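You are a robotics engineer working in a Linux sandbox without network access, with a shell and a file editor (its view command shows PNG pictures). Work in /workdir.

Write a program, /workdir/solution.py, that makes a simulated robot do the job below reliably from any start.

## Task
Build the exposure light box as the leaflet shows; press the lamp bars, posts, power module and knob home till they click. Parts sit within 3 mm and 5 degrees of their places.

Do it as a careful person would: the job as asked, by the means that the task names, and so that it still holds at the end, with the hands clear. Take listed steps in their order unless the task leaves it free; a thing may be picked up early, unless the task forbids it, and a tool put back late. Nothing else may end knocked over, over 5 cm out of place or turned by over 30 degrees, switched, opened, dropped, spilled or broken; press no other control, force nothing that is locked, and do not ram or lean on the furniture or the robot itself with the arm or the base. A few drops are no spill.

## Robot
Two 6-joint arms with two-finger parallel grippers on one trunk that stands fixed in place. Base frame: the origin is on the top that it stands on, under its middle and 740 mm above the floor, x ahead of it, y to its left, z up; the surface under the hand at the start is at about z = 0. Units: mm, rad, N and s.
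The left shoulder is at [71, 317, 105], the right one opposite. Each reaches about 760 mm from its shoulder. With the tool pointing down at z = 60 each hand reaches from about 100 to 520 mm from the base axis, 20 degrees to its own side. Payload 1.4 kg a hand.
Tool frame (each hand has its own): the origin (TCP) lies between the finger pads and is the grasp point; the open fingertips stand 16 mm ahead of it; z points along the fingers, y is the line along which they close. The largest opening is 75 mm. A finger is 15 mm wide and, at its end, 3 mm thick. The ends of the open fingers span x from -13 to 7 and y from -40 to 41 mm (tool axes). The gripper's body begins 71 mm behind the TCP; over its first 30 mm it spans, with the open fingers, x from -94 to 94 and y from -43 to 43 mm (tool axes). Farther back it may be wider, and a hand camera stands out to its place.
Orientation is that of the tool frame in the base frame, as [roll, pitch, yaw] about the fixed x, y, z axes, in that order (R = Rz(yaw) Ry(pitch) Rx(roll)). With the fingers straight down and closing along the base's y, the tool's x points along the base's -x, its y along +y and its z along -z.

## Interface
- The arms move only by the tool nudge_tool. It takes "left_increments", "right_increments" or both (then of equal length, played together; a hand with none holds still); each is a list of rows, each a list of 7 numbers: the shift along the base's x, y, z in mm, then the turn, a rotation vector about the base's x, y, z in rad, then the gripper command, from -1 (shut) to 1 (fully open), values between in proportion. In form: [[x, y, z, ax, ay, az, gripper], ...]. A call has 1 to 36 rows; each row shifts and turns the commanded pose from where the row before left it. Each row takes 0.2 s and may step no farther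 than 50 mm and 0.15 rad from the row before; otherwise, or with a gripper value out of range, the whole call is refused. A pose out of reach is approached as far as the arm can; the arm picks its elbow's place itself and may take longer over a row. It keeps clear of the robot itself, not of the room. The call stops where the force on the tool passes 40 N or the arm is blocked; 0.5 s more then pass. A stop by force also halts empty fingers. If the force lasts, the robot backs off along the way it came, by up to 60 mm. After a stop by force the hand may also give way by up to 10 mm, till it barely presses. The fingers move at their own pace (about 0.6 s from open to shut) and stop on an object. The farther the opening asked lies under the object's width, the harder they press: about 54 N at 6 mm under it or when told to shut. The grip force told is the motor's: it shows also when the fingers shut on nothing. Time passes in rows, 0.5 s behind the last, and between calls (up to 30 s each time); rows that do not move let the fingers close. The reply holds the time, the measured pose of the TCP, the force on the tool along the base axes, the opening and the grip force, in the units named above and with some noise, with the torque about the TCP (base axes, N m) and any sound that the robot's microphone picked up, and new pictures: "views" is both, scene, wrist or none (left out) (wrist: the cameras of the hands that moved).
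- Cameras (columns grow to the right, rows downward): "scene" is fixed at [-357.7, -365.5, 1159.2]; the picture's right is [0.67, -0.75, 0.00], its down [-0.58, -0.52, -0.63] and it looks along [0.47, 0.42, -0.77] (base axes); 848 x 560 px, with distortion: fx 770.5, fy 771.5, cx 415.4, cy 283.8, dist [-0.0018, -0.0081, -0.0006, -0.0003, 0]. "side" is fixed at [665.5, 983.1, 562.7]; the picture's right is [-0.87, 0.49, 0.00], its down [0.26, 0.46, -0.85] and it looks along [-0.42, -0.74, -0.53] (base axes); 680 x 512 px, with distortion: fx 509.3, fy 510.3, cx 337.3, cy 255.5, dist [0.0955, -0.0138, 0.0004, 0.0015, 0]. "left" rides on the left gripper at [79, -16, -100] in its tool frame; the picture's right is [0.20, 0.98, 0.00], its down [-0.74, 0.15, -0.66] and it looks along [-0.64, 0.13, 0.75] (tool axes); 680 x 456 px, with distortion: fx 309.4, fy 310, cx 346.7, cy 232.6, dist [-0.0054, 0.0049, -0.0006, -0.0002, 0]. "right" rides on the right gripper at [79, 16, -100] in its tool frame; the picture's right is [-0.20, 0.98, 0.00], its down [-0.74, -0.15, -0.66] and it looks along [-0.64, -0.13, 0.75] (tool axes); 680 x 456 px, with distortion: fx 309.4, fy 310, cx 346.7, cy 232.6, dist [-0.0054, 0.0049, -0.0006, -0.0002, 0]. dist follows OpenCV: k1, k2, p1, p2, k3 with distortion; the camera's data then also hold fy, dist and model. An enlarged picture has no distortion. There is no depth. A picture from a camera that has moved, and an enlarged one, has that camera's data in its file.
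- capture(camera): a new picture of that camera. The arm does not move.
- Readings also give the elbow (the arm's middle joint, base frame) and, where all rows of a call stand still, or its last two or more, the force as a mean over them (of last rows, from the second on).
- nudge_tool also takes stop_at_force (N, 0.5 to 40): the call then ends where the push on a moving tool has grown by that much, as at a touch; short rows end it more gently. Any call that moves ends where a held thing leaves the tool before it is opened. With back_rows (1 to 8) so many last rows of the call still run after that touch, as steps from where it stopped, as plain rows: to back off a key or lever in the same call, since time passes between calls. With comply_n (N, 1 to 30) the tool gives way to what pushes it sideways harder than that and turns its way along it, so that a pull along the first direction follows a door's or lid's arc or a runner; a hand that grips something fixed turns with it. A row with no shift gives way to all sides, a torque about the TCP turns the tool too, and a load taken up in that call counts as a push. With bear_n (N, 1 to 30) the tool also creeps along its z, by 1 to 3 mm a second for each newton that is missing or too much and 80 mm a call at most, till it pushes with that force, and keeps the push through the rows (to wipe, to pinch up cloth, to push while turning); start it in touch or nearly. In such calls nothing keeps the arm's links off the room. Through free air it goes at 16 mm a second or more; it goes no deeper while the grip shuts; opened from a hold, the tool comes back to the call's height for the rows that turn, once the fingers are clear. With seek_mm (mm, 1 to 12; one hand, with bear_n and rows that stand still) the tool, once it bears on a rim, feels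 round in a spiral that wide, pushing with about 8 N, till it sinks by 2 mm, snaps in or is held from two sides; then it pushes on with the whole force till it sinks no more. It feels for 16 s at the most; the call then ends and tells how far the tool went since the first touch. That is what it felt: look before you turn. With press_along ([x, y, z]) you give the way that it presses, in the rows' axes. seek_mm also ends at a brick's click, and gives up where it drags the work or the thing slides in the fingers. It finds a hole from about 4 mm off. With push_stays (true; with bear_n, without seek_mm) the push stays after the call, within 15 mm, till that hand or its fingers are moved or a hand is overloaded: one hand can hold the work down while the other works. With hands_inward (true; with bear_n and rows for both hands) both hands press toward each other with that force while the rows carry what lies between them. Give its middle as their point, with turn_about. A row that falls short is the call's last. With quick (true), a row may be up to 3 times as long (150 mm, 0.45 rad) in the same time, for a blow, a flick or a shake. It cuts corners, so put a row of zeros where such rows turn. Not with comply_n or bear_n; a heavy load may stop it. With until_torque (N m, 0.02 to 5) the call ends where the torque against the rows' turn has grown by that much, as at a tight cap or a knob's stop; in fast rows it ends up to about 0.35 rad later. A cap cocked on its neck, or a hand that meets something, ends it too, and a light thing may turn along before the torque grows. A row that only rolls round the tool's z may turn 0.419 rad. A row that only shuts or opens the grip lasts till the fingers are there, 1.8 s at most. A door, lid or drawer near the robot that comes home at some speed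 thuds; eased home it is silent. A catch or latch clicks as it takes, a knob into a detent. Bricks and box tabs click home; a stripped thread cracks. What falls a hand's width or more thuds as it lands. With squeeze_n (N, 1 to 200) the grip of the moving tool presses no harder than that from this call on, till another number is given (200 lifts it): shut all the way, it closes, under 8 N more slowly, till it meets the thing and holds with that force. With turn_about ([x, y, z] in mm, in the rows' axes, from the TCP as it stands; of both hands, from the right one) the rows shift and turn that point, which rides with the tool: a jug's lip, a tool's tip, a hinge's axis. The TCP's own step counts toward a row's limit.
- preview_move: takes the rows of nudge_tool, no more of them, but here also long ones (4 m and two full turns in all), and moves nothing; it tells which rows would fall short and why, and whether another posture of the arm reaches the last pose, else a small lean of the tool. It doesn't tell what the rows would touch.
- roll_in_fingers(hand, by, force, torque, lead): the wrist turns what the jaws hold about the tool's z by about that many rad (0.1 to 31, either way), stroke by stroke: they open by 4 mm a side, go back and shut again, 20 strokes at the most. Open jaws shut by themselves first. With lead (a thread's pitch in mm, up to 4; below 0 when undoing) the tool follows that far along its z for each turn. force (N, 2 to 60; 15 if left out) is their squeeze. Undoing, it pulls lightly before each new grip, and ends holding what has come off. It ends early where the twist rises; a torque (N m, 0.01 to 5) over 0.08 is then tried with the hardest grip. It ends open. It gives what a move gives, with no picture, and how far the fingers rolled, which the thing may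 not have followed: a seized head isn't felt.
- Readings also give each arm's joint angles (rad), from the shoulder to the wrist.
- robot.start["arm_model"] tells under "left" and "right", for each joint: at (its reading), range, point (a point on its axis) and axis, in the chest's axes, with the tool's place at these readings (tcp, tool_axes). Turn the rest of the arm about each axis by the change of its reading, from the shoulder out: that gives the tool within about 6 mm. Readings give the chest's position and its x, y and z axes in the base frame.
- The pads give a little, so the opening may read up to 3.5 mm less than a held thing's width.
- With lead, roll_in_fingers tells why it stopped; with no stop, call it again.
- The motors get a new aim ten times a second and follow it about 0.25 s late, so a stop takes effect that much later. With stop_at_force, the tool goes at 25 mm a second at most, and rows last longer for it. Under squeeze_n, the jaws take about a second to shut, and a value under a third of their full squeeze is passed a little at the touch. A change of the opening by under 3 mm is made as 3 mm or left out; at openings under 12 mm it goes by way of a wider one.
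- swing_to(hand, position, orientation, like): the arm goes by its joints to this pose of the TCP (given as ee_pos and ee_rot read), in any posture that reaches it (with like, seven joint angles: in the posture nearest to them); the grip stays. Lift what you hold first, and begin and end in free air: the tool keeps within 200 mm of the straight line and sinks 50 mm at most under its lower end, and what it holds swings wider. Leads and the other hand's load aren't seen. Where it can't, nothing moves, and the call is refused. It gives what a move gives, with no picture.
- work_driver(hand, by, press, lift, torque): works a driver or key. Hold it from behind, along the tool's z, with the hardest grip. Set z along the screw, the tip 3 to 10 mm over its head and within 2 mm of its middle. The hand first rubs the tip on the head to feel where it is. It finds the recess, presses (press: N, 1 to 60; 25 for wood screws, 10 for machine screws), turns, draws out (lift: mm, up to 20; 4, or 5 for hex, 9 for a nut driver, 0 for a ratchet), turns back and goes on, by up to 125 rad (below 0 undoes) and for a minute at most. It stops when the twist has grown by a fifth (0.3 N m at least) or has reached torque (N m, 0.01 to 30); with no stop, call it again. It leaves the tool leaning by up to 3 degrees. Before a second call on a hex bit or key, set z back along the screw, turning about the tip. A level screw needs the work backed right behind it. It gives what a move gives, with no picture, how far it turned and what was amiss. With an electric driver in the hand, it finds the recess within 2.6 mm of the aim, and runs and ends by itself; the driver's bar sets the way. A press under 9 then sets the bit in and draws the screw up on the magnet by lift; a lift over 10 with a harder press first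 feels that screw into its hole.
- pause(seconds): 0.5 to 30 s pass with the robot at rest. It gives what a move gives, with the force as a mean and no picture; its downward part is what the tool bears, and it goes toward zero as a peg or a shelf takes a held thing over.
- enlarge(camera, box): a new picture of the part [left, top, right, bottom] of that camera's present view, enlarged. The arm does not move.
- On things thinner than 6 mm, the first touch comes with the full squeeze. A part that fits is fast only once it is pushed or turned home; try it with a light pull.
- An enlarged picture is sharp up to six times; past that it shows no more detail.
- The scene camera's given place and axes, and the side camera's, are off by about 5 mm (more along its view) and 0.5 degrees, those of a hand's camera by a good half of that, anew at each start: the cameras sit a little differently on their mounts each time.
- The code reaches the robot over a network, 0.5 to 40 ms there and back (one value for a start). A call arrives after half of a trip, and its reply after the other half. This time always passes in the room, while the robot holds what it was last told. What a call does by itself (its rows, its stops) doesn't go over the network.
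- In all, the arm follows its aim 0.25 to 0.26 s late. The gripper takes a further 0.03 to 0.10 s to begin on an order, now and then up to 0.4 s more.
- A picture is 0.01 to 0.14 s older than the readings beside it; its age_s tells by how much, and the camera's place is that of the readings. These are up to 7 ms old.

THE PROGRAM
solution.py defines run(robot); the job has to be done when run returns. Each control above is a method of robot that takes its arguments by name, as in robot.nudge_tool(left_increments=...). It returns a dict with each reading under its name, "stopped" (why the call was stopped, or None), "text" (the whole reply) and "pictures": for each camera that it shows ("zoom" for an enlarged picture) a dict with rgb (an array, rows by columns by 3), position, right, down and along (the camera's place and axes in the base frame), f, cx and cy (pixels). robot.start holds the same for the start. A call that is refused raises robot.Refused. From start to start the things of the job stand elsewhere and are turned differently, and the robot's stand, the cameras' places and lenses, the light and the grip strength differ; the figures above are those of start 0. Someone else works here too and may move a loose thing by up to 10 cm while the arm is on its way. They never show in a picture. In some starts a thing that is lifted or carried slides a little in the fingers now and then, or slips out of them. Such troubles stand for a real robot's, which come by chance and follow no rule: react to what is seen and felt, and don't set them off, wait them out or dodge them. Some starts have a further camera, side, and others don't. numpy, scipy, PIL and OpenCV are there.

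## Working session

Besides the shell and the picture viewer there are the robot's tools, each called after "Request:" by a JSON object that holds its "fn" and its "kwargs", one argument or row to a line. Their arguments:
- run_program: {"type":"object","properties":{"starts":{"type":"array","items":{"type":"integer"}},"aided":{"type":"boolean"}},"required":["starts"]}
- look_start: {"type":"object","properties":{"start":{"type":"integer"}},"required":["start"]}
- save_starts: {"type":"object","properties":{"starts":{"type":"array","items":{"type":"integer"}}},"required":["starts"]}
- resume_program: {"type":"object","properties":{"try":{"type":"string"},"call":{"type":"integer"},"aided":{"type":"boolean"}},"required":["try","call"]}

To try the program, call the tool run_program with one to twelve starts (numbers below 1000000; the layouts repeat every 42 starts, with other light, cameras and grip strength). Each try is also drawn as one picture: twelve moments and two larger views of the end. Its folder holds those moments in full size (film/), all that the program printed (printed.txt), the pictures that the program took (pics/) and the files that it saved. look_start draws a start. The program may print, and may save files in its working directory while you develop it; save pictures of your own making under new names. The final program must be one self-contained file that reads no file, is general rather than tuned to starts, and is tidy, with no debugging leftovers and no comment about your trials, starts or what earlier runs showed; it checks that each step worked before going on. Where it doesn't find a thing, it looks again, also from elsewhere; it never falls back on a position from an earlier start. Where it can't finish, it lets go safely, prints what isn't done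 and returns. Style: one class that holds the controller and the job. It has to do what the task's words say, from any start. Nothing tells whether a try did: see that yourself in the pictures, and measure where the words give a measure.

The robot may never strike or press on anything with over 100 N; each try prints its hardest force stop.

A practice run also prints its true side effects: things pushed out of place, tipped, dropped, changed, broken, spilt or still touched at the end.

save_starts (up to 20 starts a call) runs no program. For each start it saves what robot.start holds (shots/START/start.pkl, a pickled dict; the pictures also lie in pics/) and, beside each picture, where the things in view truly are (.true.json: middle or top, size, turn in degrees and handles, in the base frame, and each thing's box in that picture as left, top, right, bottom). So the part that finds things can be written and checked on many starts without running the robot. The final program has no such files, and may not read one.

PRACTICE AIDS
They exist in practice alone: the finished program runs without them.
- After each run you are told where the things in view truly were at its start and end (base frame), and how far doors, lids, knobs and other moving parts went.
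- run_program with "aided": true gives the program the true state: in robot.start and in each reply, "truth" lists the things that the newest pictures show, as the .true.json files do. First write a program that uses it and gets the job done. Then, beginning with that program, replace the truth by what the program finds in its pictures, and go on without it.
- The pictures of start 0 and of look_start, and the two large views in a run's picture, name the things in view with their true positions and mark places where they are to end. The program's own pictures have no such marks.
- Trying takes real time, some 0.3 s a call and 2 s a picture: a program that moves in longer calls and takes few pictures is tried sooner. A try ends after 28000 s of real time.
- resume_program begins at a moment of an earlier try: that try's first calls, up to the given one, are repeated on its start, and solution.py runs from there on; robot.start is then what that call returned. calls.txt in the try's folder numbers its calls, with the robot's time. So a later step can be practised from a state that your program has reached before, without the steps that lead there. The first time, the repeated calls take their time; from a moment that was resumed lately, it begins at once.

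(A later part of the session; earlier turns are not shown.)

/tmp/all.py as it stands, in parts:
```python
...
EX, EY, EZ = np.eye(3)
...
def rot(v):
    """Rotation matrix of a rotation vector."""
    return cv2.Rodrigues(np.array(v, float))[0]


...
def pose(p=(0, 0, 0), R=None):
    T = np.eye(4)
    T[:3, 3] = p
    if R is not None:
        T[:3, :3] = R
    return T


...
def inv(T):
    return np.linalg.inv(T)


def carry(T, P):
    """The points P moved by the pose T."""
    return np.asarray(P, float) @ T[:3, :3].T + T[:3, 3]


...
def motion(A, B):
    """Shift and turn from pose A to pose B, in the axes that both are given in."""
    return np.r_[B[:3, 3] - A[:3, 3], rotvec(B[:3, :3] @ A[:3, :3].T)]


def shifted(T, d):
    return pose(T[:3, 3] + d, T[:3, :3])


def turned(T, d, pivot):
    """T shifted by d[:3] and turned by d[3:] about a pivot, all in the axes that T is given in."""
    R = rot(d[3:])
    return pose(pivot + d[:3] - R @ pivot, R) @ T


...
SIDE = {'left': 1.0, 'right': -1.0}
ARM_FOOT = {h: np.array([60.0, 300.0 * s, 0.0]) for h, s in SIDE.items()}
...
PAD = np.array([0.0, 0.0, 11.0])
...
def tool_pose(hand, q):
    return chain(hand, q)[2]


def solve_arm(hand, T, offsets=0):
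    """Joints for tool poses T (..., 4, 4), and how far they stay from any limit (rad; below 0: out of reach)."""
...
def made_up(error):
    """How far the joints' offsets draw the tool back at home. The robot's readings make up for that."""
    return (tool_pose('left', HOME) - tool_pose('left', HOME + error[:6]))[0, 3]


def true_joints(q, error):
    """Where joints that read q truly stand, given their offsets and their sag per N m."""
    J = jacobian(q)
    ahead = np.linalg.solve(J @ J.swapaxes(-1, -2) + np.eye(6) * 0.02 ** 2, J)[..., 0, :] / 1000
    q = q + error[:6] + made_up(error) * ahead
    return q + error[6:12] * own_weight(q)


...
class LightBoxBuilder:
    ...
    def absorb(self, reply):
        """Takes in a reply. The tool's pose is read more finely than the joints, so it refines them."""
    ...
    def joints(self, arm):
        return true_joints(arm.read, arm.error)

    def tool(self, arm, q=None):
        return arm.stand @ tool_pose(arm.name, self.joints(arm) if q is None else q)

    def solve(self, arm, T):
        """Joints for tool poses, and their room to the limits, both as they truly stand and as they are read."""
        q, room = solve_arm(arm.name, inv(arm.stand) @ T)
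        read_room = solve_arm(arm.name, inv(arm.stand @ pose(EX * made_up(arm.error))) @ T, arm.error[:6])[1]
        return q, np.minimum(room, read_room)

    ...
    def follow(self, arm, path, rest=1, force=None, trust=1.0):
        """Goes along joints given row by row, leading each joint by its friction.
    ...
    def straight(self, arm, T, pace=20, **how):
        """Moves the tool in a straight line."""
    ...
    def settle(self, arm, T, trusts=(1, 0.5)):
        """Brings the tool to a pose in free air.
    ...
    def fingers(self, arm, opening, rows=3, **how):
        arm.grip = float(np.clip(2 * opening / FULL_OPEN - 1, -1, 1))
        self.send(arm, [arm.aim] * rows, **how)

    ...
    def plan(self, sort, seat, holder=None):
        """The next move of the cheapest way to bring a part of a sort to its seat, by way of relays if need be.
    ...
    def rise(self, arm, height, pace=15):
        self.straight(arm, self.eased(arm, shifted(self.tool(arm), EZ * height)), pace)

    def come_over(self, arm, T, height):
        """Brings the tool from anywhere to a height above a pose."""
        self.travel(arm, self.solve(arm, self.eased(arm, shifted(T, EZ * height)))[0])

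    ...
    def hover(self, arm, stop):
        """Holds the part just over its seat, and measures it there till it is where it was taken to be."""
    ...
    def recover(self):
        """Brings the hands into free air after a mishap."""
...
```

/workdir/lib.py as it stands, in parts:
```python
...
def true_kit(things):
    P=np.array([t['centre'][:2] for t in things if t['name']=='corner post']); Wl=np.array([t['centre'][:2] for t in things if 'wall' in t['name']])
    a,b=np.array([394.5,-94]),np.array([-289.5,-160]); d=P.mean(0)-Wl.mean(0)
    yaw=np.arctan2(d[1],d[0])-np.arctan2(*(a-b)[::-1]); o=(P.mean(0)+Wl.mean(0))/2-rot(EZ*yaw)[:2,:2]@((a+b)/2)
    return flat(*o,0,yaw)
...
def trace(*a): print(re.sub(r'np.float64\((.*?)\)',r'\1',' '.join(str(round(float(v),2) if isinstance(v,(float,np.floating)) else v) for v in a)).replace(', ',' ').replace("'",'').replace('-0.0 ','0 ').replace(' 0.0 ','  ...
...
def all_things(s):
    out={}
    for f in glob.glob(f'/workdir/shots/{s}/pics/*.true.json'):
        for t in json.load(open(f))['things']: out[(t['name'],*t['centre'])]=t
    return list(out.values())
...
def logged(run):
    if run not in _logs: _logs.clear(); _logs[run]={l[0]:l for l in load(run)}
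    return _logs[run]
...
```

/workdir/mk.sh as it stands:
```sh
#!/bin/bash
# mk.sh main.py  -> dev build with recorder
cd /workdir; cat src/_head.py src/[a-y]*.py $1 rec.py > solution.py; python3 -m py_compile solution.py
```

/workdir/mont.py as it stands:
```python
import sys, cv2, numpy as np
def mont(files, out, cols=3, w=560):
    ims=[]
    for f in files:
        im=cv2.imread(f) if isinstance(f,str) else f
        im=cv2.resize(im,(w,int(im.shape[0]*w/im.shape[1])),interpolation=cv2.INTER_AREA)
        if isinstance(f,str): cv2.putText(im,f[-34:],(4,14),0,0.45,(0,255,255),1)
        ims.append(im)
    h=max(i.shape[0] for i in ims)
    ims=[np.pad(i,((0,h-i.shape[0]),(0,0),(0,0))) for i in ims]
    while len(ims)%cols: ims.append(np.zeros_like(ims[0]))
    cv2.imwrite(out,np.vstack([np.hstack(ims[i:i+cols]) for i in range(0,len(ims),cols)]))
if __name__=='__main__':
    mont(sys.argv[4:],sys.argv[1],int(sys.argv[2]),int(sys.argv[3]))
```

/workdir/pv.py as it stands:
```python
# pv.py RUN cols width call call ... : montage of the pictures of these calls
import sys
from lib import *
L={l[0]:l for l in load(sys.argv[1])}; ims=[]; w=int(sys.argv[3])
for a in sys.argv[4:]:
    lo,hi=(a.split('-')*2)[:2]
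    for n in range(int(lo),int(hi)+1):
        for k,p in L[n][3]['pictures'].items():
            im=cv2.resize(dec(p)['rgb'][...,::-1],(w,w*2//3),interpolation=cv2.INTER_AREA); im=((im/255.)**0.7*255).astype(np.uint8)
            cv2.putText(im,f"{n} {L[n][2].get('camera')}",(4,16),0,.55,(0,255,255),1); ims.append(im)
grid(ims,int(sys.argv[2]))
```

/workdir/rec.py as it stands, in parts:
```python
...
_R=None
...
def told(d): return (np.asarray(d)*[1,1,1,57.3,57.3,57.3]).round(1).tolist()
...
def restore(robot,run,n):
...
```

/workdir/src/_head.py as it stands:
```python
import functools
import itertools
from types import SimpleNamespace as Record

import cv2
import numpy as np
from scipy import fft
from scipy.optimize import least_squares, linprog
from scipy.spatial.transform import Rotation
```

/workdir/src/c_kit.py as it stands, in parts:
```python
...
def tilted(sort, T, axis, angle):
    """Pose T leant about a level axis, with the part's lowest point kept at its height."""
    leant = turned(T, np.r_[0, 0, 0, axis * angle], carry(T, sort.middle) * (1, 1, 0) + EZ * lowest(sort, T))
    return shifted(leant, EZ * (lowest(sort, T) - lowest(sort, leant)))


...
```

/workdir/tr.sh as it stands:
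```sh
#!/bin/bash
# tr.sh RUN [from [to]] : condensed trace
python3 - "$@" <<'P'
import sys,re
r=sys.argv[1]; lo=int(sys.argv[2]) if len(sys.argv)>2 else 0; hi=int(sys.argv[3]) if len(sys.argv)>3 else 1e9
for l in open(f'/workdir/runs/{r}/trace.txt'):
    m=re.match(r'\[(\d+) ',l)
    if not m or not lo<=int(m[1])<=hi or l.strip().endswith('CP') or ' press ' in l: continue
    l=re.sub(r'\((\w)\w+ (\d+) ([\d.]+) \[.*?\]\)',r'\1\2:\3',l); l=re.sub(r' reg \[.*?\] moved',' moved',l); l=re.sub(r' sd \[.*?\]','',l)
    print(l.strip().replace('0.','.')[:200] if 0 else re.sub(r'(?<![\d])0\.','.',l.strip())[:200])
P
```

View /workdir/runs/021_start1/film.png

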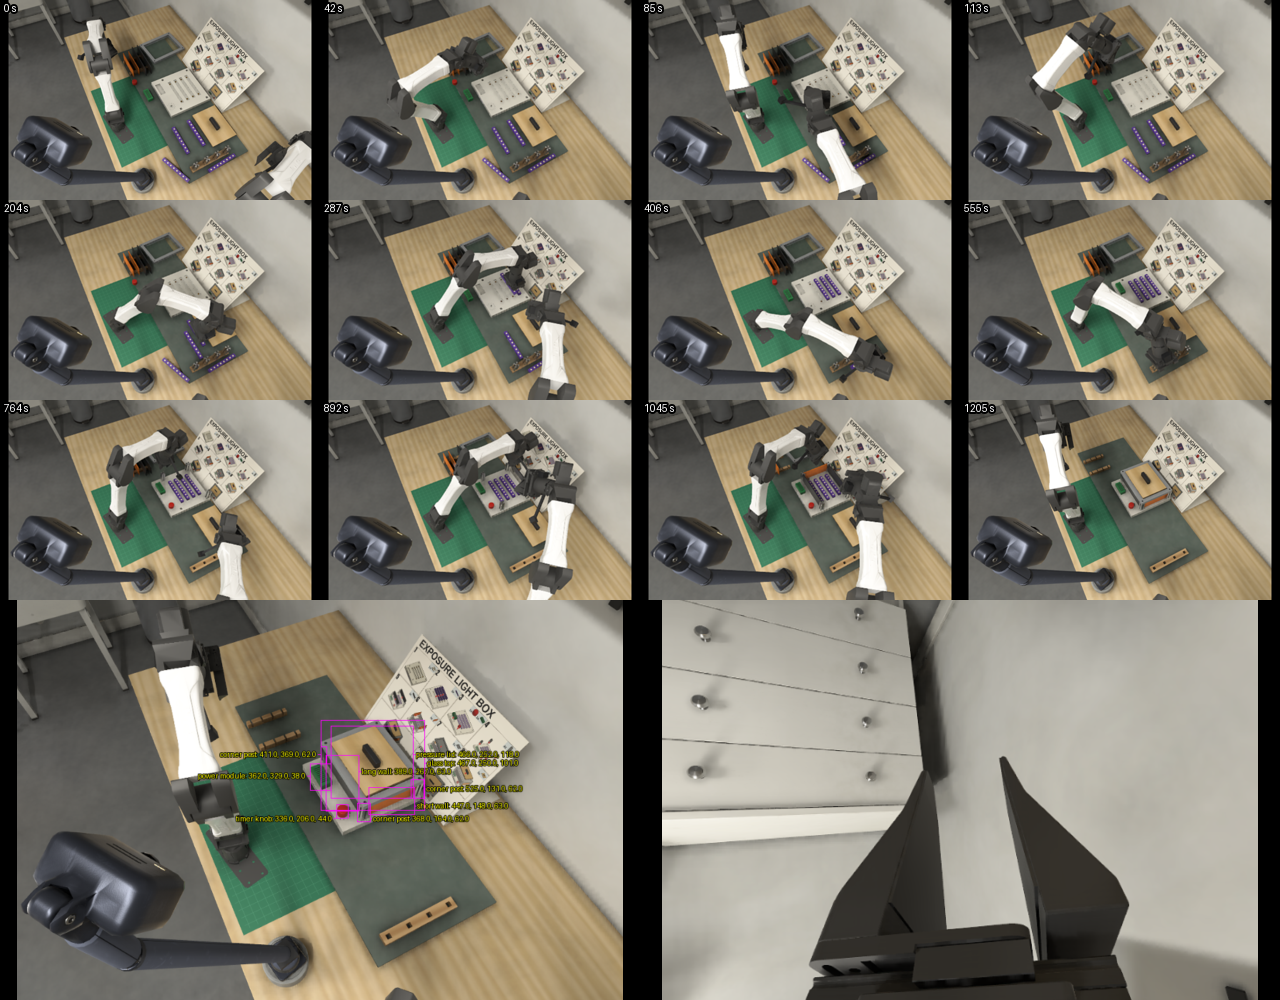

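```bash
cd /workdir
grep -h "\] left \[\|\] right \[" runs/021_start{0,1,2,14}/trace.txt | cut -c1-190; python3 - <<'E'
from lib import *
def cmds(run,h,lo,hi,cp):
    L=logged(run); b=restore(None,run,cp); arm=b.arms[h]; T=tool_pose(h,arm.aim); print(run,'made up',made_up(arm.error),'bias',arm.bias)
    for n in range(cp+1,hi+1):
        rows=L[n][2].get(h+'_increments')
        if rows:
            for r in rows: T=turned(T,np.array(r[:6]),T[:3,3])
            b.absorb(L[n][3])
            if n>=lo: print(n,len(rows),'cmd',solve_arm(h,T)[0],'read',arm.read,'true',b.joints(arm),'cmd-read',told(motion(arm.read_pose,T)),arm.force)
cmds('021_start0','left',113,118,98); cmds('021_start1','left',145,149,144); cmds('021_start1','left',582,584,581)
E
python3 pv.py 021_start0 4 450 109-112
```

```text
[19 t36] left [ 0.    0.51  0.08 -1.47  0.39  0.59] [-0.    0.02  0.03  0.21  0.47  0.1 ] [0.18 2.86 1.9 ] [ 0.21 -0.02 -0.02] [-10.35  -7.35  -0.93] [ 0.03 -1.09  0.21]
[36 t72] right [-0.    0.25 -0.07  2.22  1.53  1.85] [0.   0.03 0.03 0.17 0.44 0.1 ] [-0.6  -3.4  -0.73] [-0.19 -0.12 -0.06] [ -9.71 -10.62  -0.29] [-0.4  -0.84 -0.11]
[19 t50] left [ 0.   -0.07  0.62 -4.07 -0.92  1.02] [-0.    0.03  0.    0.1   0.01  0.19] [-0.29 -0.32  0.06] [-0.34 -0.08 -0.04] [0.11 5.37 2.09] [ 0.1  -0.62  0.24]
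[36 t89] right [-0.    0.25 -0.64 -1.62  1.76  1.76] [-0.    0.04  0.02  0.33  0.38  0.33] [ 1.06 -0.21  4.78] [-0.05  0.05  0.06] [ 1.15 -0.57 -0.52] [-0.22 -0.74 -0.3 ]
[19 t40] right [ 0.   -0.03 -0.47 -3.07 -1.36  2.9 ] [ 0.    0.04 -0.02  0.29  0.17  0.15] [-1.09  0.72  4.61] [ 0.   -0.07  0.03] [-3.86 -7.88  0.46] [-0.1  -0.23  0.61]
[36 t81] left [-0.   -0.08 -0.01  1.75  1.82 -2.19] [0.   0.05 0.07 0.24 0.12 0.2 ] [ 3.   -1.58 -1.83] [ 0.03 -0.09 -0.19] [-0.94 -6.82 -0.06] [ 0.17 -0.85 -0.23]
[25 t55] left [-0.    0.35  0.21  3.43  2.43  0.6 ] [-0.    0.02  0.02  0.26  0.43  0.17] [ 0.03 -0.26 -3.84] [0.39 0.01 0.02] [17.8   8.82 -2.18] [ 0.01 -0.91 -0.44]
[42 t94] right [ 0.    0.07  0.52  2.24  1.31 -2.35] [-0.    0.02  0.01  0.27  0.33  0.21] [ 3.59  0.14 -3.19] [-0.13 -0.01 -0.14] [20.43  9.27 -0.84] [-0.17 -0.8   0.11]Traceback (most recent call last):
  File "<stdin>", line 10, in <module>
  File "<stdin>", line 3, in cmds
  File "<string>", line 30, in restore
    binary_file = GzipFile(filename, gz_mode, compresslevel)
    fileobj = self.myfileobj = builtins.open(filename, mode or 'rb')
                               ~~~~~~~~~~~~~^^^^^^^^^^^^^^^^^^^^^^^^
FileNotFoundError: [Errno 2] No such file or directory: '/workdir/runs/021_start0/state_98.gz'
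```

View /workdir/m1.png

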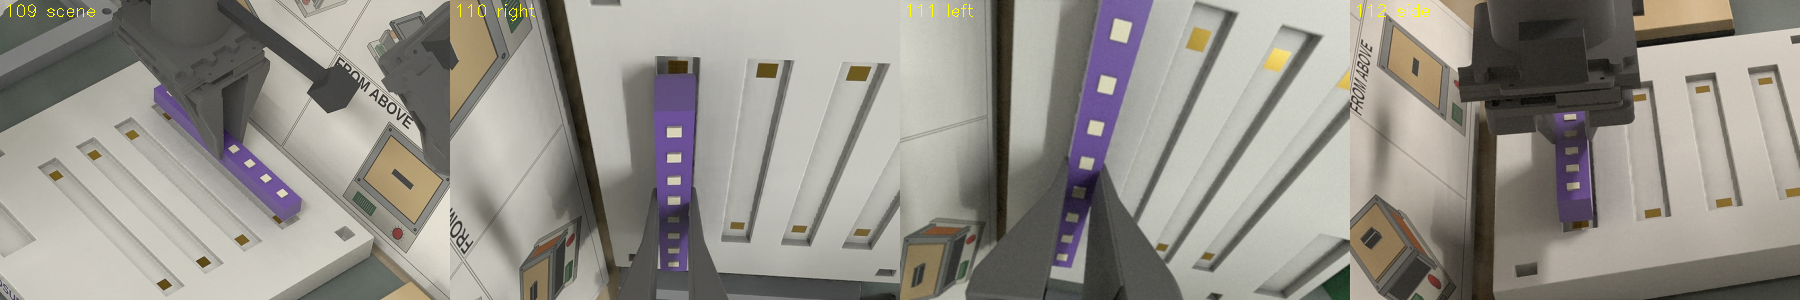

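```bash
cd /workdir && cat >> lib.py <<'E'
def before(run,n): return max(k for k in (int(f.split('_')[-1][:-3]) for f in glob.glob(f'/workdir/runs/{run}/state_*.gz')) if k<n)
def cmds(run,h,lo,hi):
    L=logged(run); cp=before(run,lo); b=restore(None,run,cp); arm=b.arms[h]; T=tool_pose(h,arm.aim); trace(run,'made up',made_up(arm.error),'bias',arm.bias)
    for n in range(cp+1,hi+1):
        rows=L[n][2].get(h+'_increments')
        if rows:
            for r in rows: T=turned(T,np.array(r[:6]),T[:3,3])
            b.absorb(L[n][3]); f=lambda q:(q*1000).round().astype(int).tolist()
            if n>=lo: trace(n,len(rows),'cmd',f(solve_arm(h,T)[0]),'read',f(arm.read),'true',f(b.joints(arm)),'cmd-read',told(motion(arm.read_pose,T)),arm.force)
            if L[n][3]['stopped'] or any('out of reach' in k for k in L[n][3]): T=arm.read_pose
E
python3 - <<'E'
from lib import *
cmds('021_start0','left',94,96);cmds('021_start0','left',113,118); cmds('021_start1','left',145,149); cmds('021_start1','left',582,584)
E
./tr.sh 021_start0 | grep land | cut -d' ' -f4-11 | paste - - - | head -12
```

```text
021_start0 made up -5.99 bias [-0.   -0.   -0.01  0.01 -0.    0.  ]
94 5 cmd [-129 978 -948 1493 -20 -1491] read [-135 989 -951 1495 -22 -1499] true [-136 953 -859 1428 -14 -1490] cmd-read [0.4 3.3 3.7 0.1 -0.5 -0.1] [ 5.1 -0.5  0.3]
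95 7 cmd [-130 1038 -1007 1530 -17 -1491] read [-133 1038 -1018 1536 -19 -1495] true [-135 998 -916 1465 -11 -1486] cmd-read [-0.3 1.8 -2.6 0.2 0.2 -0.1] [0.6 0.  2.3]
96 3 cmd [-130 1038 -1007 1530 -17 -1491] read [-133 1038 -1018 1536 -19 -1495] true [-135 998 -916 1465 -11 -1486] cmd-read [-0.3 1.8 -2.6 0.2 0.2 -0.1] [-0.9 -0.1  1.4]
021_start0 made up -5.99 bias [ 0.   -0.01  0.    0.    0.    0.  ]
113 5 cmd [-130 959 -922 1475 -21 -1490] read [-134 982 -954 1493 -21 -1491] true [-136 946 -861 1427 -13 -1482] cmd-read [-0.5 2.0 2.6 -0.1 -0.4 0.2] [ 1.6 -0.2  0.2]
114 8 cmd [-130 942 -841 1413 -21 -1491] read [-135 953 -862 1426 -22 -1491] true [-136 923 -780 1365 -13 -1483] cmd-read [-0.2 2.3 0 0 -0.2 0.2] [ 1.4  0.4 -0.1]
115 4 cmd [-130 964 -917 1474 -21 -1490] read [-133 966 -920 1474 -23 -1492] true [-135 932 -832 1410 -15 -1483] cmd-read [-0.2 1.9 0.1 0.1 0 0.1] [-2.6 -0.2 -1.1]
116 5 cmd [-130 955 -910 1469 -21 -1490] read [-135 971 -931 1477 -21 -1498] true [-137 937 -841 1412 -13 -1489] cmd-read [-1.1 2.8 2.7 0 -0.2 -0.1] [ 0.2 -0.6 -0.8]
117 8 cmd [-130 940 -835 1411 -22 -1489] read [-132 938 -833 1407 -25 -1495] true [-134 909 -754 1349 -17 -1487] cmd-read [-0.4 2.1 -0.6 0.3 0.1 -0.2] [ 1.3 -0.6  3. ]
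118 4 cmd [-129 962 -911 1472 -22 -1489] read [-133 970 -923 1477 -21 -1495] true [-135 936 -834 1413 -13 -1487] cmd-read [-0.6 1.8 0.6 0 0 -0.2] [-4.1  0.9 -1. ]
021_start1 made up -15.06 bias [-0.    0.01 -0.02  0.    0.    0.  ]
145 36 cmd [-227 244 -627 1456 62 1589] read [50 -486 -705 1481 -138 1707] true [51 -504 -726 1459 -155 1724] cmd-read [237.8 -66.5 -223.7 5.9 44.4 -1.6] [-0.2 -0.3  0.3]
146 3 cmd [57 -485 -707 1482 -145 1709] read [56 -489 -703 1480 -150 1717] true [57 -507 -723 1458 -166 1734] cmd-read [0.4 1.0 -0.2 -0.4 0.2 0.5] [0.1 0.7 0.3]
148 21 cmd [-228 704 -513 1439 19 1530] read [-228 683 -499 1430 6 1545] true [-236 616 -370 1312 -11 1555] cmd-read [0.4 1.9 -4.6 1.0 0.7 0.8] [-0.2 -0.3 -0.3]
021_start1 made up -15.4 bias [ 0.01 -0.01  0.02 -0.03 -0.02  0.  ]
582 16 cmd [-119 749 -914 1492 497 -1503] read [-101 777 -986 1552 494 -1472] true [-105 663 -764 1392 479 -1460] cmd-read [4.0 -8.5 -3.4 -0.4 -1.7 0.5] [-0.7 -0.3 -1.1]
583 3 cmd [-101 777 -986 1536 494 -1472] read [-102 768 -956 1516 500 -1475] true [-106 658 -742 1361 485 -1463] cmd-read [-0.4 -0.7 2.8 -0.3 0 -0.2] [ 1.3  0.4 -0.2]
584 6 cmd [-107 690 -960 1495 510 -1477] read [-106 685 -934 1481 514 -1484] true [-110 581 -738 1337 500 -1472] cmd-read [-0.4 -1.2 3.7 -0.1 -0.2 -0.5] [ 0.3  0.  -1. ]
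0 [-.7 -.2 -1.8 .1 0 .1] 1.74	0 [.3 .7 -.5 .4 .1 -.2] .39	1 [-.1 .2 -.5 .7 -.1 .2] .24
2 [.0 -.3 -.4 .7 -.2 -.0] .07	3 [-.2 -1.1 -.6 .3 0 .1] .47	4 [.4 1.3 -.1 .7 .1 -.3] -.19
5 [-.7 -.3 -.3 .3 .1 -.2] .19	6 [-.5 -.4 -.3 .4 -.1 -.0] .16	7 [-.4 .7 0 .7 -.1 .1] -.17
8 [-.3 .6 -.4 .4 0 .1] .26	9 [-1.0 -.5 -.3 .5 -.3 .1] -.12	10 [-.2 .2 -.3 .4 .1 -.2] .1
11 [1.0 .6 -.3 .4 .1 .0] .12	12 [.5 .7 -.2 .5 -.1 -.1] .08	13 [.7 .1 -.3 .4 .1 -.1] .11
14 [0 0 -.3 .3 -.1 .0] .14	15 [1.3 2.0 -.3 .4 .1 .0] .17	0 [-.3 .4 -.7 .4 .1 .1] .53
1 [-.2 .3 -.1 .2 0 -.0] .07	2 [.3 .3 -.5 .2 0 -.0] .46	3 [-1.1 1.4 -.1 .5 .1 .3] -.04
4 [-.4 -.8 -.3 .3 -.1 -.2] .15	5 [.3 .1 -.3 .3 -.1 .2] .09	6 [0 1.5 0 .4 .1 -.2] -.23
7 [.2 1.2 -.3 .6 0 -.1] .15	8 [-.9 -.5 -.3 .2 -.3 .2] -.14	9 [-.5 -.6 -.2 .4 -.1 -.2] .01
10 [-.6 1.9 0 .3 0 .1] -.11	11 [-.5 .5 -.1 .4 0 .1] -.02	12 [.1 -.2 -.3 .4 0 -.1] .2
13 [.7 .2 -.2 .2 .3 .0] -.21	14 [-.2 -.5 -.6 .2 -.1 -.1] .47	15 [.3 -.8 -.4 .3 .3 -.0] .01
0 [-1.3 .6 -.3 .5 .2 .1] .02	1 [-1.0 .1 -.3 .5 .4 .1] -.29	2 [.3 -1.6 -.1 .1 0 .2] .02
```

```bash
cd /workdir && python3 - <<'E'
from lib import *
def show(run,h,lo,hi):
    L=logged(run); cp=before(run,lo); b=restore(None,run,cp); arm=b.arms[h]; T=tool_pose(h,arm.aim); print(cp)
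    for n in range(cp+1,hi+1):
        rows=L[n][2].get(h+'_increments')
        if rows:
            for r in rows: T=turned(T,np.array(r[:6]),T[:3,3])
            b.absorb(L[n][3]); f=lambda q:(q*1000).round().astype(int).tolist(); c=solve_arm(h,T)[0]
            if n>=lo: trace(n,len(rows),'cmd',f(c[1:4]),'c-r',f((c-arm.read)[1:4]),'part',arm.part.pose[:3,3].round(1),'at cmd',(b.tool(arm,true_joints(c,arm.error))@arm.hold)[:3,3].round(1),arm.force)
show('021_start0','left',106,126)
E
./tr.sh 021_start1 | grep "land\|SEATED" | cut -d' ' -f1,3-12 | paste - - | head -24
```

```text
95
106 5 cmd [955 -909 1466] c-r [-8 -5 2] part [ 2.3 53.4 38.9] at cmd [-0.4 54.2 44.3] [-3.7  0.5 -1.6]
107 5 cmd [963 -925 1476] c-r [-16 5 -1] part [ 0.5 54.6 38.3] at cmd [-1.  54.6 44.5] [2.  0.  0.3]
108 1 cmd [963 -925 1476] c-r [-16 5 -1] part [ 0.5 54.6 38.3] at cmd [-1.  54.6 44.5] [ 1.1 -0.5  0. ]
113 5 cmd [959 -922 1475] c-r [-22 32 -17] part [ 0.  55.2 42.7] at cmd [-1.7 54.3 45.3] [ 1.6 -0.2  0.2]
114 8 cmd [942 -841 1413] c-r [-11 21 -13] part [ 0.6 54.6 33.1] at cmd [-1.6 53.9 33.1] [ 1.4  0.4 -0.1]
115 4 cmd [964 -917 1474] c-r [-2 3 0] part [ 0.3 54.  41.7] at cmd [-1.6 53.3 41.8] [-2.6 -0.2 -1.1]
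116 5 cmd [955 -910 1469] c-r [-17 20 -8] part [ 0.7 55.3 41.7] at cmd [-1.8 53.7 44.4] [ 0.2 -0.6 -0.8]
117 8 cmd [940 -835 1411] c-r [2 -2 4] part [ 0.2 54.1 33.1] at cmd [-1.9 53.2 32.5] [ 1.3 -0.6  3. ]
118 4 cmd [962 -911 1472] c-r [-8 12 -6] part [-0.3 53.6 40.5] at cmd [-1.9 52.6 41.1] [-4.1  0.9 -1. ]
119 5 cmd [953 -905 1468] c-r [-9 -6 7] part [-0.  53.1 38.2] at cmd [-2.  53.  43.7] [ 0.5 -0.3  0. ]
120 8 cmd [941 -839 1414] c-r [5 -9 8] part [ 0.3 53.6 33.2] at cmd [-1.9 53.2 33. ] [ 2.4 -0.3  0.5]
121 4 cmd [963 -914 1475] c-r [-2 -10 9] part [-0.2 52.6 38.1] at cmd [-1.9 52.6 41.6] [-5.2  0.8 -1.5]
122 5 cmd [955 -909 1471] c-r [-22 28 -16] part [ 0.3 53.9 40.8] at cmd [-1.9 53.  44.2] [1.5 0.  0.4]
123 8 cmd [938 -831 1410] c-r [-6 14 -11] part [ 0.1 52.8 33.1] at cmd [-1.9 52.9 32.6] [1.5 0.2 1.1]
124 4 cmd [959 -906 1470] c-r [12 -27 20] part [-0.2 52.5 40.2] at cmd [-1.9 52.3 41.2] [-2.3  1.  -0.6]
125 5 cmd [956 -911 1471] c-r [-12 3 -2] part [ 0.2 53.3 39.2] at cmd [-1.8 53.4 43.8] [ 1.2  0.1 -0.4]
126 5 cmd [960 -919 1474] c-r [-12 14 -7] part [-1.4 54.4 41.8] at cmd [-1.7 53.9 44.2] [ 1.5  0.9 -0.3]
[115 land 0 [.7 1.1 -3.2 .1 .2 -.1] 2.99 [	[127 SEATED lamp bar True [.1 .6 .4 1.1 0 .2]
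[167 land 0 [-.3 .4 -4.0 .1 0 .0] 3.93 [-3.8	[181 SEATED lamp bar True [-.1 .3 .2 .1 .1 -.1]
[213 land 0 [-.1 .7 -3.0 -.1 0 .0] 3.01 [.2	[227 SEATED lamp bar True [-.1 .2 .2 .3 .1 .1]
[257 land 0 [-.3 -.3 -3.4 0 .0 .1] 3.37 [	[270 SEATED lamp bar True [.1 0 .2 -.1 0 -.5]
[303 land 0 [0 -.2 -4.0 .1 -.2 -.2] 3.89 [	[317 SEATED power module True [0 0 .4 -.1 0 -.1]
[347 land 0 [-.7 .6 -4.5 .1 -.2 -.0] 4.44 [-.4	[361 SEATED timer knob True [-.2 .4 -.9 0 -.2 .1]
[392 land 0 [-.4 0 -3.8 .2 .1 .0] 3.8 [	[406 SEATED corner post True [-.4 .3 .1 0 0 -.4]
[444 land 0 [-.5 .4 -4.5 .1 -.1 -.0] 4.51 [	[458 SEATED corner post True [.2 -.1 0 .1 -.1 -.2]
[508 land 0 [-.9 -.3 -4.3 -.2 .1 -.2] 4.29 [.	[521 SEATED corner post True [-.8 -.8 -1.0 -.1 .1 1.0]
[549 land 0 [-.8 .1 -4.5 0 .1 -.1] 4.48 [	[562 SEATED corner post True [-.3 .1 -.3 .1 0 -.3]
[612 land 0 [0 1.2 -4.9 .5 -.1 .0] 4.67 [	[625 land 1 [.5 -.9 -1.1 .5 0 .0] 1.04 [
[638 land 2 [-.9 -.6 -.8 .5 -.1 -.1] .49 [	[651 land 3 [-.7 0 -1.0 .5 .2 -.1] .63 [
[664 land 4 [-.6 -.5 -.4 .4 .2 -.1] 0 [	[677 land 5 [-.3 1.7 -6.3 0 -.1 -.1] 6.1 [
[691 SEATED long wall False [.1 .7 -.2 0 -.2 -.1]	[724 land 0 [-.4 -.1 -6.1 .2 0 .1] 5.99 [-.2
[738 SEATED long wall False [-.1 -.5 -.1 0 .2 .2]	[773 land 0 [-.7 -.4 -5.4 0 .1 .0] 5.41 [-.4
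[787 SEATED short wall False [-.5 0 .2 .1 0 .1]	[819 land 0 [.3 .1 -5.7 0 .2 .1] 5.64 [
[833 SEATED short wall False [-.3 0 .4 -.1 -.1 .1]	[872 land 0 [.4 0 -6.6 .2 -.1 .1] 6.12 [
[885 SEATED glass top False [.3 -.7 .3 0 -.1 .0]	[915 land 0 [-.7 -.1 -7.0 .1 -.1 .1] 6.78 [
[928 SEATED pressure lid False [-1.2 -2.3 -1.4 -.1 -.2 .1]	
```

```bash
cd /workdir && python3 - <<'E'
from lib import *
L=logged('021_start0'); b=restore(None,'021_start0',95)
for n in (94,95,108,112,113,114,117,120,123):
    print(n,[(carry(b.K,t['centre']).round(1),t['foot_top_z'],t['tilt'],t['yaw']) for t in L[n][3].get('truth') or [] if t['name']=='lamp bar' and t['centre'][0]>500], L[n][3].get('left_ft_torque'))
print(L[114][3]['text'][:600])
E
./tr.sh 021_start0 125 260 | grep hold | cut -c1-170
```

```text
94 [(array([-0.7, 53.3, 46. ]), [37.0, 55.0], 4, -103.0)] [0.02, 0.05, 0.03]
95 [(array([-1.6, 53.1, 40. ]), [31.0, 48.0], 2, -103.0)] [0.01, 0.12, 0.0]
108 [(array([ 0.3, 53.6, 46. ]), [37.0, 55.0], 4, -103.0)] [-0.04, -0.01, 0.0]
112 [(array([ 0.3, 53.6, 46. ]), [37.0, 55.0], 4, -103.0)] None
113 [(array([ 0.1, 54.5, 51. ]), [42.0, 59.0], 4, -103.0)] [-0.03, 0.03, 0.0]
114 [(array([-0.7, 53.3, 41. ]), [33.0, 50.0], 4, -103.0)] [-0.04, 0.04, 0.02]
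117 [(array([-0.7, 53.3, 41. ]), [33.0, 50.0], 5, -103.0)] [0.02, 0.11, 0.01]
120 [(array([-0.7, 53.3, 41. ]), [32.0, 50.0], 5, -103.0)] [0.02, 0.06, -0.05]
123 [(array([-0.4, 52.4, 41. ]), [33.0, 50.0], 4, -103.0)] [-0.02, 0.05, 0.0]
t: 198.2
left_ee_pos: [543.2, 186.6, 56.2]
left_ee_rot: [-3.086, -0.017, -1.786]
left_ft_force: [1.4, 0.4, -0.1]
left_ft_torque: [-0.04, 0.04, 0.02]
left_opening: 14.9
left_finger_force: 54.0
left_joint angles: [0.134, 0.953, 0.0, 0.709, 1.426, 1.548, 1.491]
left_elbow: [293.0, 267.9, 258.1]
right_ee_pos: [494.4, -3.5, 226.4]
right_ee_rot: [-2.733, 0.731, -1.443]
right_ft_force: [0.4, -0.1, 0.5]
right_ft_torque: [0.0, -0.01, -0.01]
right_opening: 11.0
right_finger_force: 0.1
right_joint angles: [0.527, 0.527, 0.0, 0.913, 0.979, 1.148, -0.852]
right_elbow: [192.0, -223.0, 333.0]
left joints all
[131 t218] hold 14.9 [.84 .84 .84] .9 [r159:.94 s174:.68 l171:.94 s113:.83] moved [-.5 0 .4 0 0 .0] true ([.6 -.1 -.1] .1 4)
[150 t243] hold 14.9 [.86] .91 [r163:.93 s175:.7 l169:.96 s111:.88] moved [.7 .1 -.2 .1 0 .0] true ([.2 -.2 .5] -.1 4)
[169 t268] hold 14.9 [.88] .91 [r163:.9 l169:.96 s175:.79 s112:.87] moved [-.1 .2 -.1 .2 0 -.0] true ([-.1 .5 .1] -.1 4)
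[191 t297] hold 14.9 [.81 .81 .81] .88 [r176:.89 l168:.87 s113:.85 s127:.6] moved [-.5 -.2 .2 -.1 .1 .1] true ([.5 -.1 .6] .1 6)
[198 t302] hold 14.9 [.87] .87 [r176:.92 l171:.95 s130:.69 s112:.85] moved [.5 0 -.2 .3 0 -.0] true ([.1 .4 -.3] .1 4)
[217 t326] hold 14.9 [.86] .87 [r173:.93 l171:.96 s134:.66 s113:.87] moved [-.6 -.1 -.1 -.1 -.1 -.0] true ([.1 .3 -.2] .2 4)
[236 t351] hold 14.9 [.86] .88 [r176:.93 l171:.95 s130:.65 s113:.85] moved [.6 0 .1 -.5 0 -.1] true ([.1 -.3 -.1] 0 4)
[255 t375] hold 14.9 [.86] .87 [r175:.92 l171:.96 s133:.67 s112:.86] moved [-.3 .3 0 .7 .1 .0] true ([.3 0 .7] .1 4)
```

```bash
cd /workdir && cat > e10.py <<'E'


def run(robot):
    b=restore(robot,'021_start0',95); b.absorb(robot.start); b.recover(); arm=b.arms['left']; part=arm.part; sort=part.kind
    stop=b.plan(sort,sort.seats[0],arm).put
    def say(*a):
        t=[(carry(b.K,t['centre']).round(1).tolist(),t['foot_top_z'],t['tilt']) for t in _R.truth if t['name']=='lamp bar' and t['centre'][0]>500]
        trace('X',*a,told(motion(stop.pose,part.pose)),arm.opening,t,b.heard)
    for tilt,sq in ((4,200),(4,200),(8,200),(4,4),(8,4),(8,4)):
        stop.pose=tilted(sort,shifted(stop.seat,EZ*5),EX,np.radians(tilt))
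        b.come_over(arm,stop.pose@inv(arm.hold),20); b.hover(arm,stop)
        T=stop.pose@inv(arm.hold); b.settle(arm,shifted(T,EZ*6),(.3,)); b.straight(arm,shifted(T,-EZ*5),3,force=0); say(tilt,sq,0)
        q=true_joints(arm.goal,arm.error)
        if sq<100: b.fingers(arm,0,squeeze_n=sq)
        for f in (1.5,3,5):
            b.follow(arm,[q]*2,force=f); say(tilt,sq,f)
        b.follow(arm,[q]*2,force=0); b.fingers(arm,0,squeeze_n=200); b.rise(arm,20)
E
./mk.sh e10.py
```

```text
(no output)
```

Request:
{"fn": "resume_program", "kwargs": {
  "try": "021_start0",
  "call": 95,
  "aided": true
}}

```text
start 0: the program ran to its end; ended at 297 s after 109 calls; force stops 0; side effects: uv lamp0 is still touched; picture: runs/022_start0/film.png
truly, at the start (base frame, mm): short wall middle [350.0, 527.0, 41.0], turned -103.0 degrees; short wall middle [383.0, 519.0, 41.0], turned -103.0 degrees; long wall middle [416.0, 512.0, 41.0], turned -103.0 degrees; long wall middle [449.0, 504.0, 41.0], turned -103.0 degrees; glass top middle [564.0, 477.0, 17.0], turned -103.0 degrees; pressure lid middle [458.0, -57.0, 28.0], turned -103.0 degrees; lamp bar middle [132.0, -9.0, 8.0], turned 121.0 degrees; lamp bar middle [273.0, -10.0, 17.0], turned -103.0 degrees; lamp bar middle [316.0, -19.0, 17.0], turned -103.0 degrees; lamp bar middle [273.0, -234.0, 13.0], turned 9.0 degrees; corner post middle [229.0, -148.0, 52.0], turned -103.0 degrees; corner post middle [283.0, -161.0, 52.0], turned -103.0 degrees; corner post middle [336.0, -173.0, 52.0], turned -103.0 degrees; corner post middle [390.0, -185.0, 52.0], turned -103.0 degrees; power module middle [313.0, 294.0, 21.0], turned -103.0 degrees; timer knob middle [153.0, 132.0, 10.0], turned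 31.0 degrees
truly, at the end (base frame, mm): short wall middle [350.0, 527.0, 41.0], turned -103.0 degrees; short wall middle [383.0, 519.0, 41.0], turned -103.0 degrees; long wall middle [416.0, 512.0, 41.0], turned -103.0 degrees; long wall middle [449.0, 504.0, 41.0], turned -103.0 degrees; glass top middle [564.0, 477.0, 17.0], turned -103.0 degrees; pressure lid middle [458.0, -57.0, 28.0], turned -103.0 degrees; lamp bar middle [543.0, 186.0, 61.0], turned -103.0 degrees; lamp bar middle [273.0, -10.0, 17.0], turned -103.0 degrees; lamp bar middle [316.0, -19.0, 17.0], turned -103.0 degrees; lamp bar middle [273.0, -234.0, 13.0], turned 9.0 degrees; corner post middle [229.0, -148.0, 52.0], turned -103.0 degrees; corner post middle [283.0, -161.0, 52.0], turned -103.0 degrees; corner post middle [336.0, -173.0, 52.0], turned -103.0 degrees; corner post middle [390.0, -185.0, 52.0], turned -103.0 degrees; power module middle [313.0, 294.0, 21.0], turned -103.0 degrees; timer knob middle [153.0, 132.0, 10.0], turned 31.0 degrees
```

```bash
cd /workdir && ./tr.sh 022_start0 | grep " X "
```

```text
[108 t196] X 4 200 0 [-.5 1.0 -.3 .7 .1 .2] 14.9 [([-1.9 54.1 41.0] [33.0 50.0] 5)]
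[109 t197] X 4 200 1.5 [-1.3 .4 -.7 .7 .4 .2] 14.9 [([-2.8 53.9 41.0] [32.0 50.0] 5)]
[110 t198] X 4 200 3 [-1.6 -.7 -.7 .3 .4 .3] 14.9 [([-2.6 52.9 41.0] [32.0 50.0] 4)]
[111 t199] X 4 200 5 [-2.0 -1.6 -1.3 0 .4 .3] 14.9 [([-2.4 51.9 41.0] [32.0 50.0] 4)]
[124 t212] X 4 200 0 [.1 .9 -.2 .3 .2 -.1] 14.9 [([-.9 54.3 41.0] [32.0 50.0] 5)]
[125 t213] X 4 200 1.5 [-.4 .1 -.7 .5 .3 -.1] 14.9 [([-.7 53.3 41.0] [32.0 50.0] 5)]
[126 t214] X 4 200 3 [-.8 -.7 -1.3 .3 .3 -.0] 14.9 [([-.7 53.3 41.0] [33.0 50.0] 5)]
[127 t215] X 4 200 5 [-.6 -1.4 -2.4 .1 .4 .1] 14.9 [([-.4 52.4 40.0] [31.0 49.0] 5)]
[140 t229] X 8 200 0 [-.2 -.5 -.7 .3 -.1 -.1] 14.9 [([-.4 52.4 41.0] [32.0 51.0] 9)]
[141 t230] X 8 200 1.5 [-.2 -.8 -1.0 .4 0 -.2] 14.9 [([-1.4 52.1 41.0] [32.0 50.0] 9)]
[142 t232] X 8 200 3 [-1.6 -1.1 -.8 0 .2 .1] 14.9 [([-1.4 52.1 41.0] [32.0 50.0] 8)]
[143 t233] X 8 200 5 [-2.1 -1.3 -1.8 -.1 .3 .1] 14.9 [([-1.4 52.1 41.0] [32.0 50.0] 8)]
[156 t247] X 4 4 0 [-.5 1.0 -.3 .5 .2 -.2] 14.9 [([-.9 54.3 41.0] [32.0 50.0] 4)]
[158 t249] X 4 4 1.5 [-.8 .6 -3.8 .2 0 -.2] 15.8 [([-.7 53.3 38.0] [30.0 47.0] 1)]
[159 t251] X 4 4 3 [-.9 .3 -5.5 .1 .1 -.2] 16.0 [([-.7 53.3 37.0] [29.0 45.0] 0)]
[160 t252] X 4 4 5 [.2 .6 -5.6 .2 .2 -.4] 16.0 [([-.7 53.3 37.0] [29.0 45.0] 0)]
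[173 t266] X 8 4 0 [.5 .7 -.9 .4 -.1 -.1] 15.1 [([-.7 53.3 41.0] [32.0 51.0] 8)]
[175 t268] X 8 4 1.5 [-1.1 -.2 -6.6 .2 .3 .1] 15.8 [([-1.2 51.2 41.0] [32.0 51.0] 10)]
[176 t269] X 8 4 3 [-1.3 -.3 -6.9 .1 .4 .0] 15.8 [([-2.2 50.9 41.0] [32.0 51.0] 10)]
[177 t270] X 8 4 5 [-1.1 -.5 -7.5 -.3 .5 .0] 15.8 [([-2.2 50.9 41.0] [32.0 51.0] 9)]
[197 t288] X 8 4 0 [.3 .2 -.5 .5 0 -.2] 14.9 [([-.7 53.3 41.0] [32.0 50.0] 9)]
[199 t290] X 8 4 1.5 [-.9 -.1 -.8 0 .2 .0] 15.8 [([-1.4 52.1 41.0] [32.0 51.0] 8)]
[200 t292] X 8 4 3 [-.9 -.2 -1.2 .1 .2 -.0] 15.8 [([-1.4 52.1 41.0] [32.0 51.0] 8)]
[201 t293] X 8 4 5 [-.9 -.4 -1.8 .1 .3 -.1] 15.8 [([-1.4 52.1 41.0] [32.0 51.0] 8)]
```

```bash
cd /workdir && cat > t43.py <<'E'
from lib import *
b=restore(None,'021_start0',95); sort=b.kinds[0]; seat=shifted(sort.seats[0],EZ*5)
for h in SIDE:
  arm=b.arms[h]; print(h,'foot',carry(arm.stand,ARM_FOOT[h]))
  for side in (1,-1):
    for x in (-68,-44,0,44,68):
        out=[]
        for a in range(-80,81,10):
            z=rot(EY*np.radians(a))@-EZ; R=np.array([np.cross(EY*side,z),EY*side,z]).T; G=pose(np.array((x,0,14.5))-R@PAD,R)
            out.append(int(1000*b.solve(arm,seat@G)[1]))
        if max(out)>-150: print(side,x,out)
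for s in range(30):
    K=inv(true_kit(all_things(s))); print(s,[carry(K,ARM_FOOT[h])[:2].round().tolist() for h in SIDE],end='; ')
E
python3 t43.py
```

```text
left foot [  -2.8  -440.18   -0.93]
1 -68 [-1480, -1230, -971, -743, -553, -394, -264, -228, -203, -167, -74, -58, -85, -226, -288, -408, -662]
-1 68 [-675, -411, -287, -188, -77, -52, -71, -163, -203, -228, -269, -402, -561, -752, -979, -1238, -1489]
right foot [ 585.39 -306.12   -0.29]
-1 -68 [-9975, -9801, -9477, -9019, -8443, -7768, -7016, -6209, -5368, -4516, -3674, -2860, -2097, -1403, -801, -318, 17]
-1 -44 [-9346, -9174, -8859, -8413, -7854, -7201, -6475, -5697, -4887, -4067, -3256, -2474, -1738, -1069, -488, -30, 305]
-1 0 [-8239, -8071, -7769, -7347, -6820, -6208, -5529, -4803, -4050, -3288, -2535, -1809, -1126, -502, 42, 483, 790]
-1 44 [-7190, -7026, -6738, -6339, -5844, -5272, -4641, -3967, -3270, -2567, -1872, -1202, -571, 6, 515, 834, 778]
-1 68 [-6643, -6481, -6200, -5813, -5337, -4787, -4181, -3536, -2870, -2197, -1535, -896, -293, 260, 748, 806, 745]
0 [[-4.0, -442.0], [581.0, -307.0]]; 1 [[34.0, -409.0], [622.0, -287.0]]; 2 [[-519.0, -348.0], [76.0, -425.0]]; 3 [[-14.0, -359.0], [583.0, -408.0]]; 4 [[-560.0, -284.0], [37.0, -343.0]]; 5 [[-203.0, -388.0], [394.0, -328.0]]; 6 [[-627.0, -281.0], [-43.0, -419.0]]; 7 [[-11.0, -393.0], [589.0, -381.0]]; 8 [[-395.0, -310.0], [192.0, -437.0]]; 9 [[-44.0, -328.0], [555.0, -363.0]]; 10 [[-47.0, -411.0], [552.0, -368.0]]; 11 [[213.0, -444.0], [691.0, -81.0]]; 12 [[72.0, -425.0], [654.0, -277.0]]; 13 [[-607.0, -330.0], [-16.0, -433.0]]; 14 [[-123.0, -401.0], [476.0, -365.0]]; 15 [[69.0, -396.0], [667.0, -354.0]]; 16 [[-44.0, -360.0], [555.0, -344.0]]; 17 [[93.0, -393.0], [690.0, -334.0]]; 18 [[60.0, -409.0], [654.0, -323.0]]; 19 [[-131.0, -405.0], [463.0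, -324.0]]; 20 [[-109.0, -373.0], [490.0, -341.0]]; 21 [[-162.0, -402.0], [428.0, -294.0]]; 22 [[52.0, -400.0], [644.0, -304.0]]; 23 [[-145.0, -388.0], [453.0, -335.0]]; 24 [[-612.0, -338.0], [-16.0, -410.0]]; 25 [[189.0, -449.0], [690.0, -120.0]]; 26 [[-108.0, -389.0], [491.0, -374.0]]; 27 [[-28.0, -387.0], [571.0, -358.0]]; 28 [[85.0, -381.0], [684.0, -344.0]]; 29 [[-27.0, -358.0], [573.0, -375.0]]; 
```

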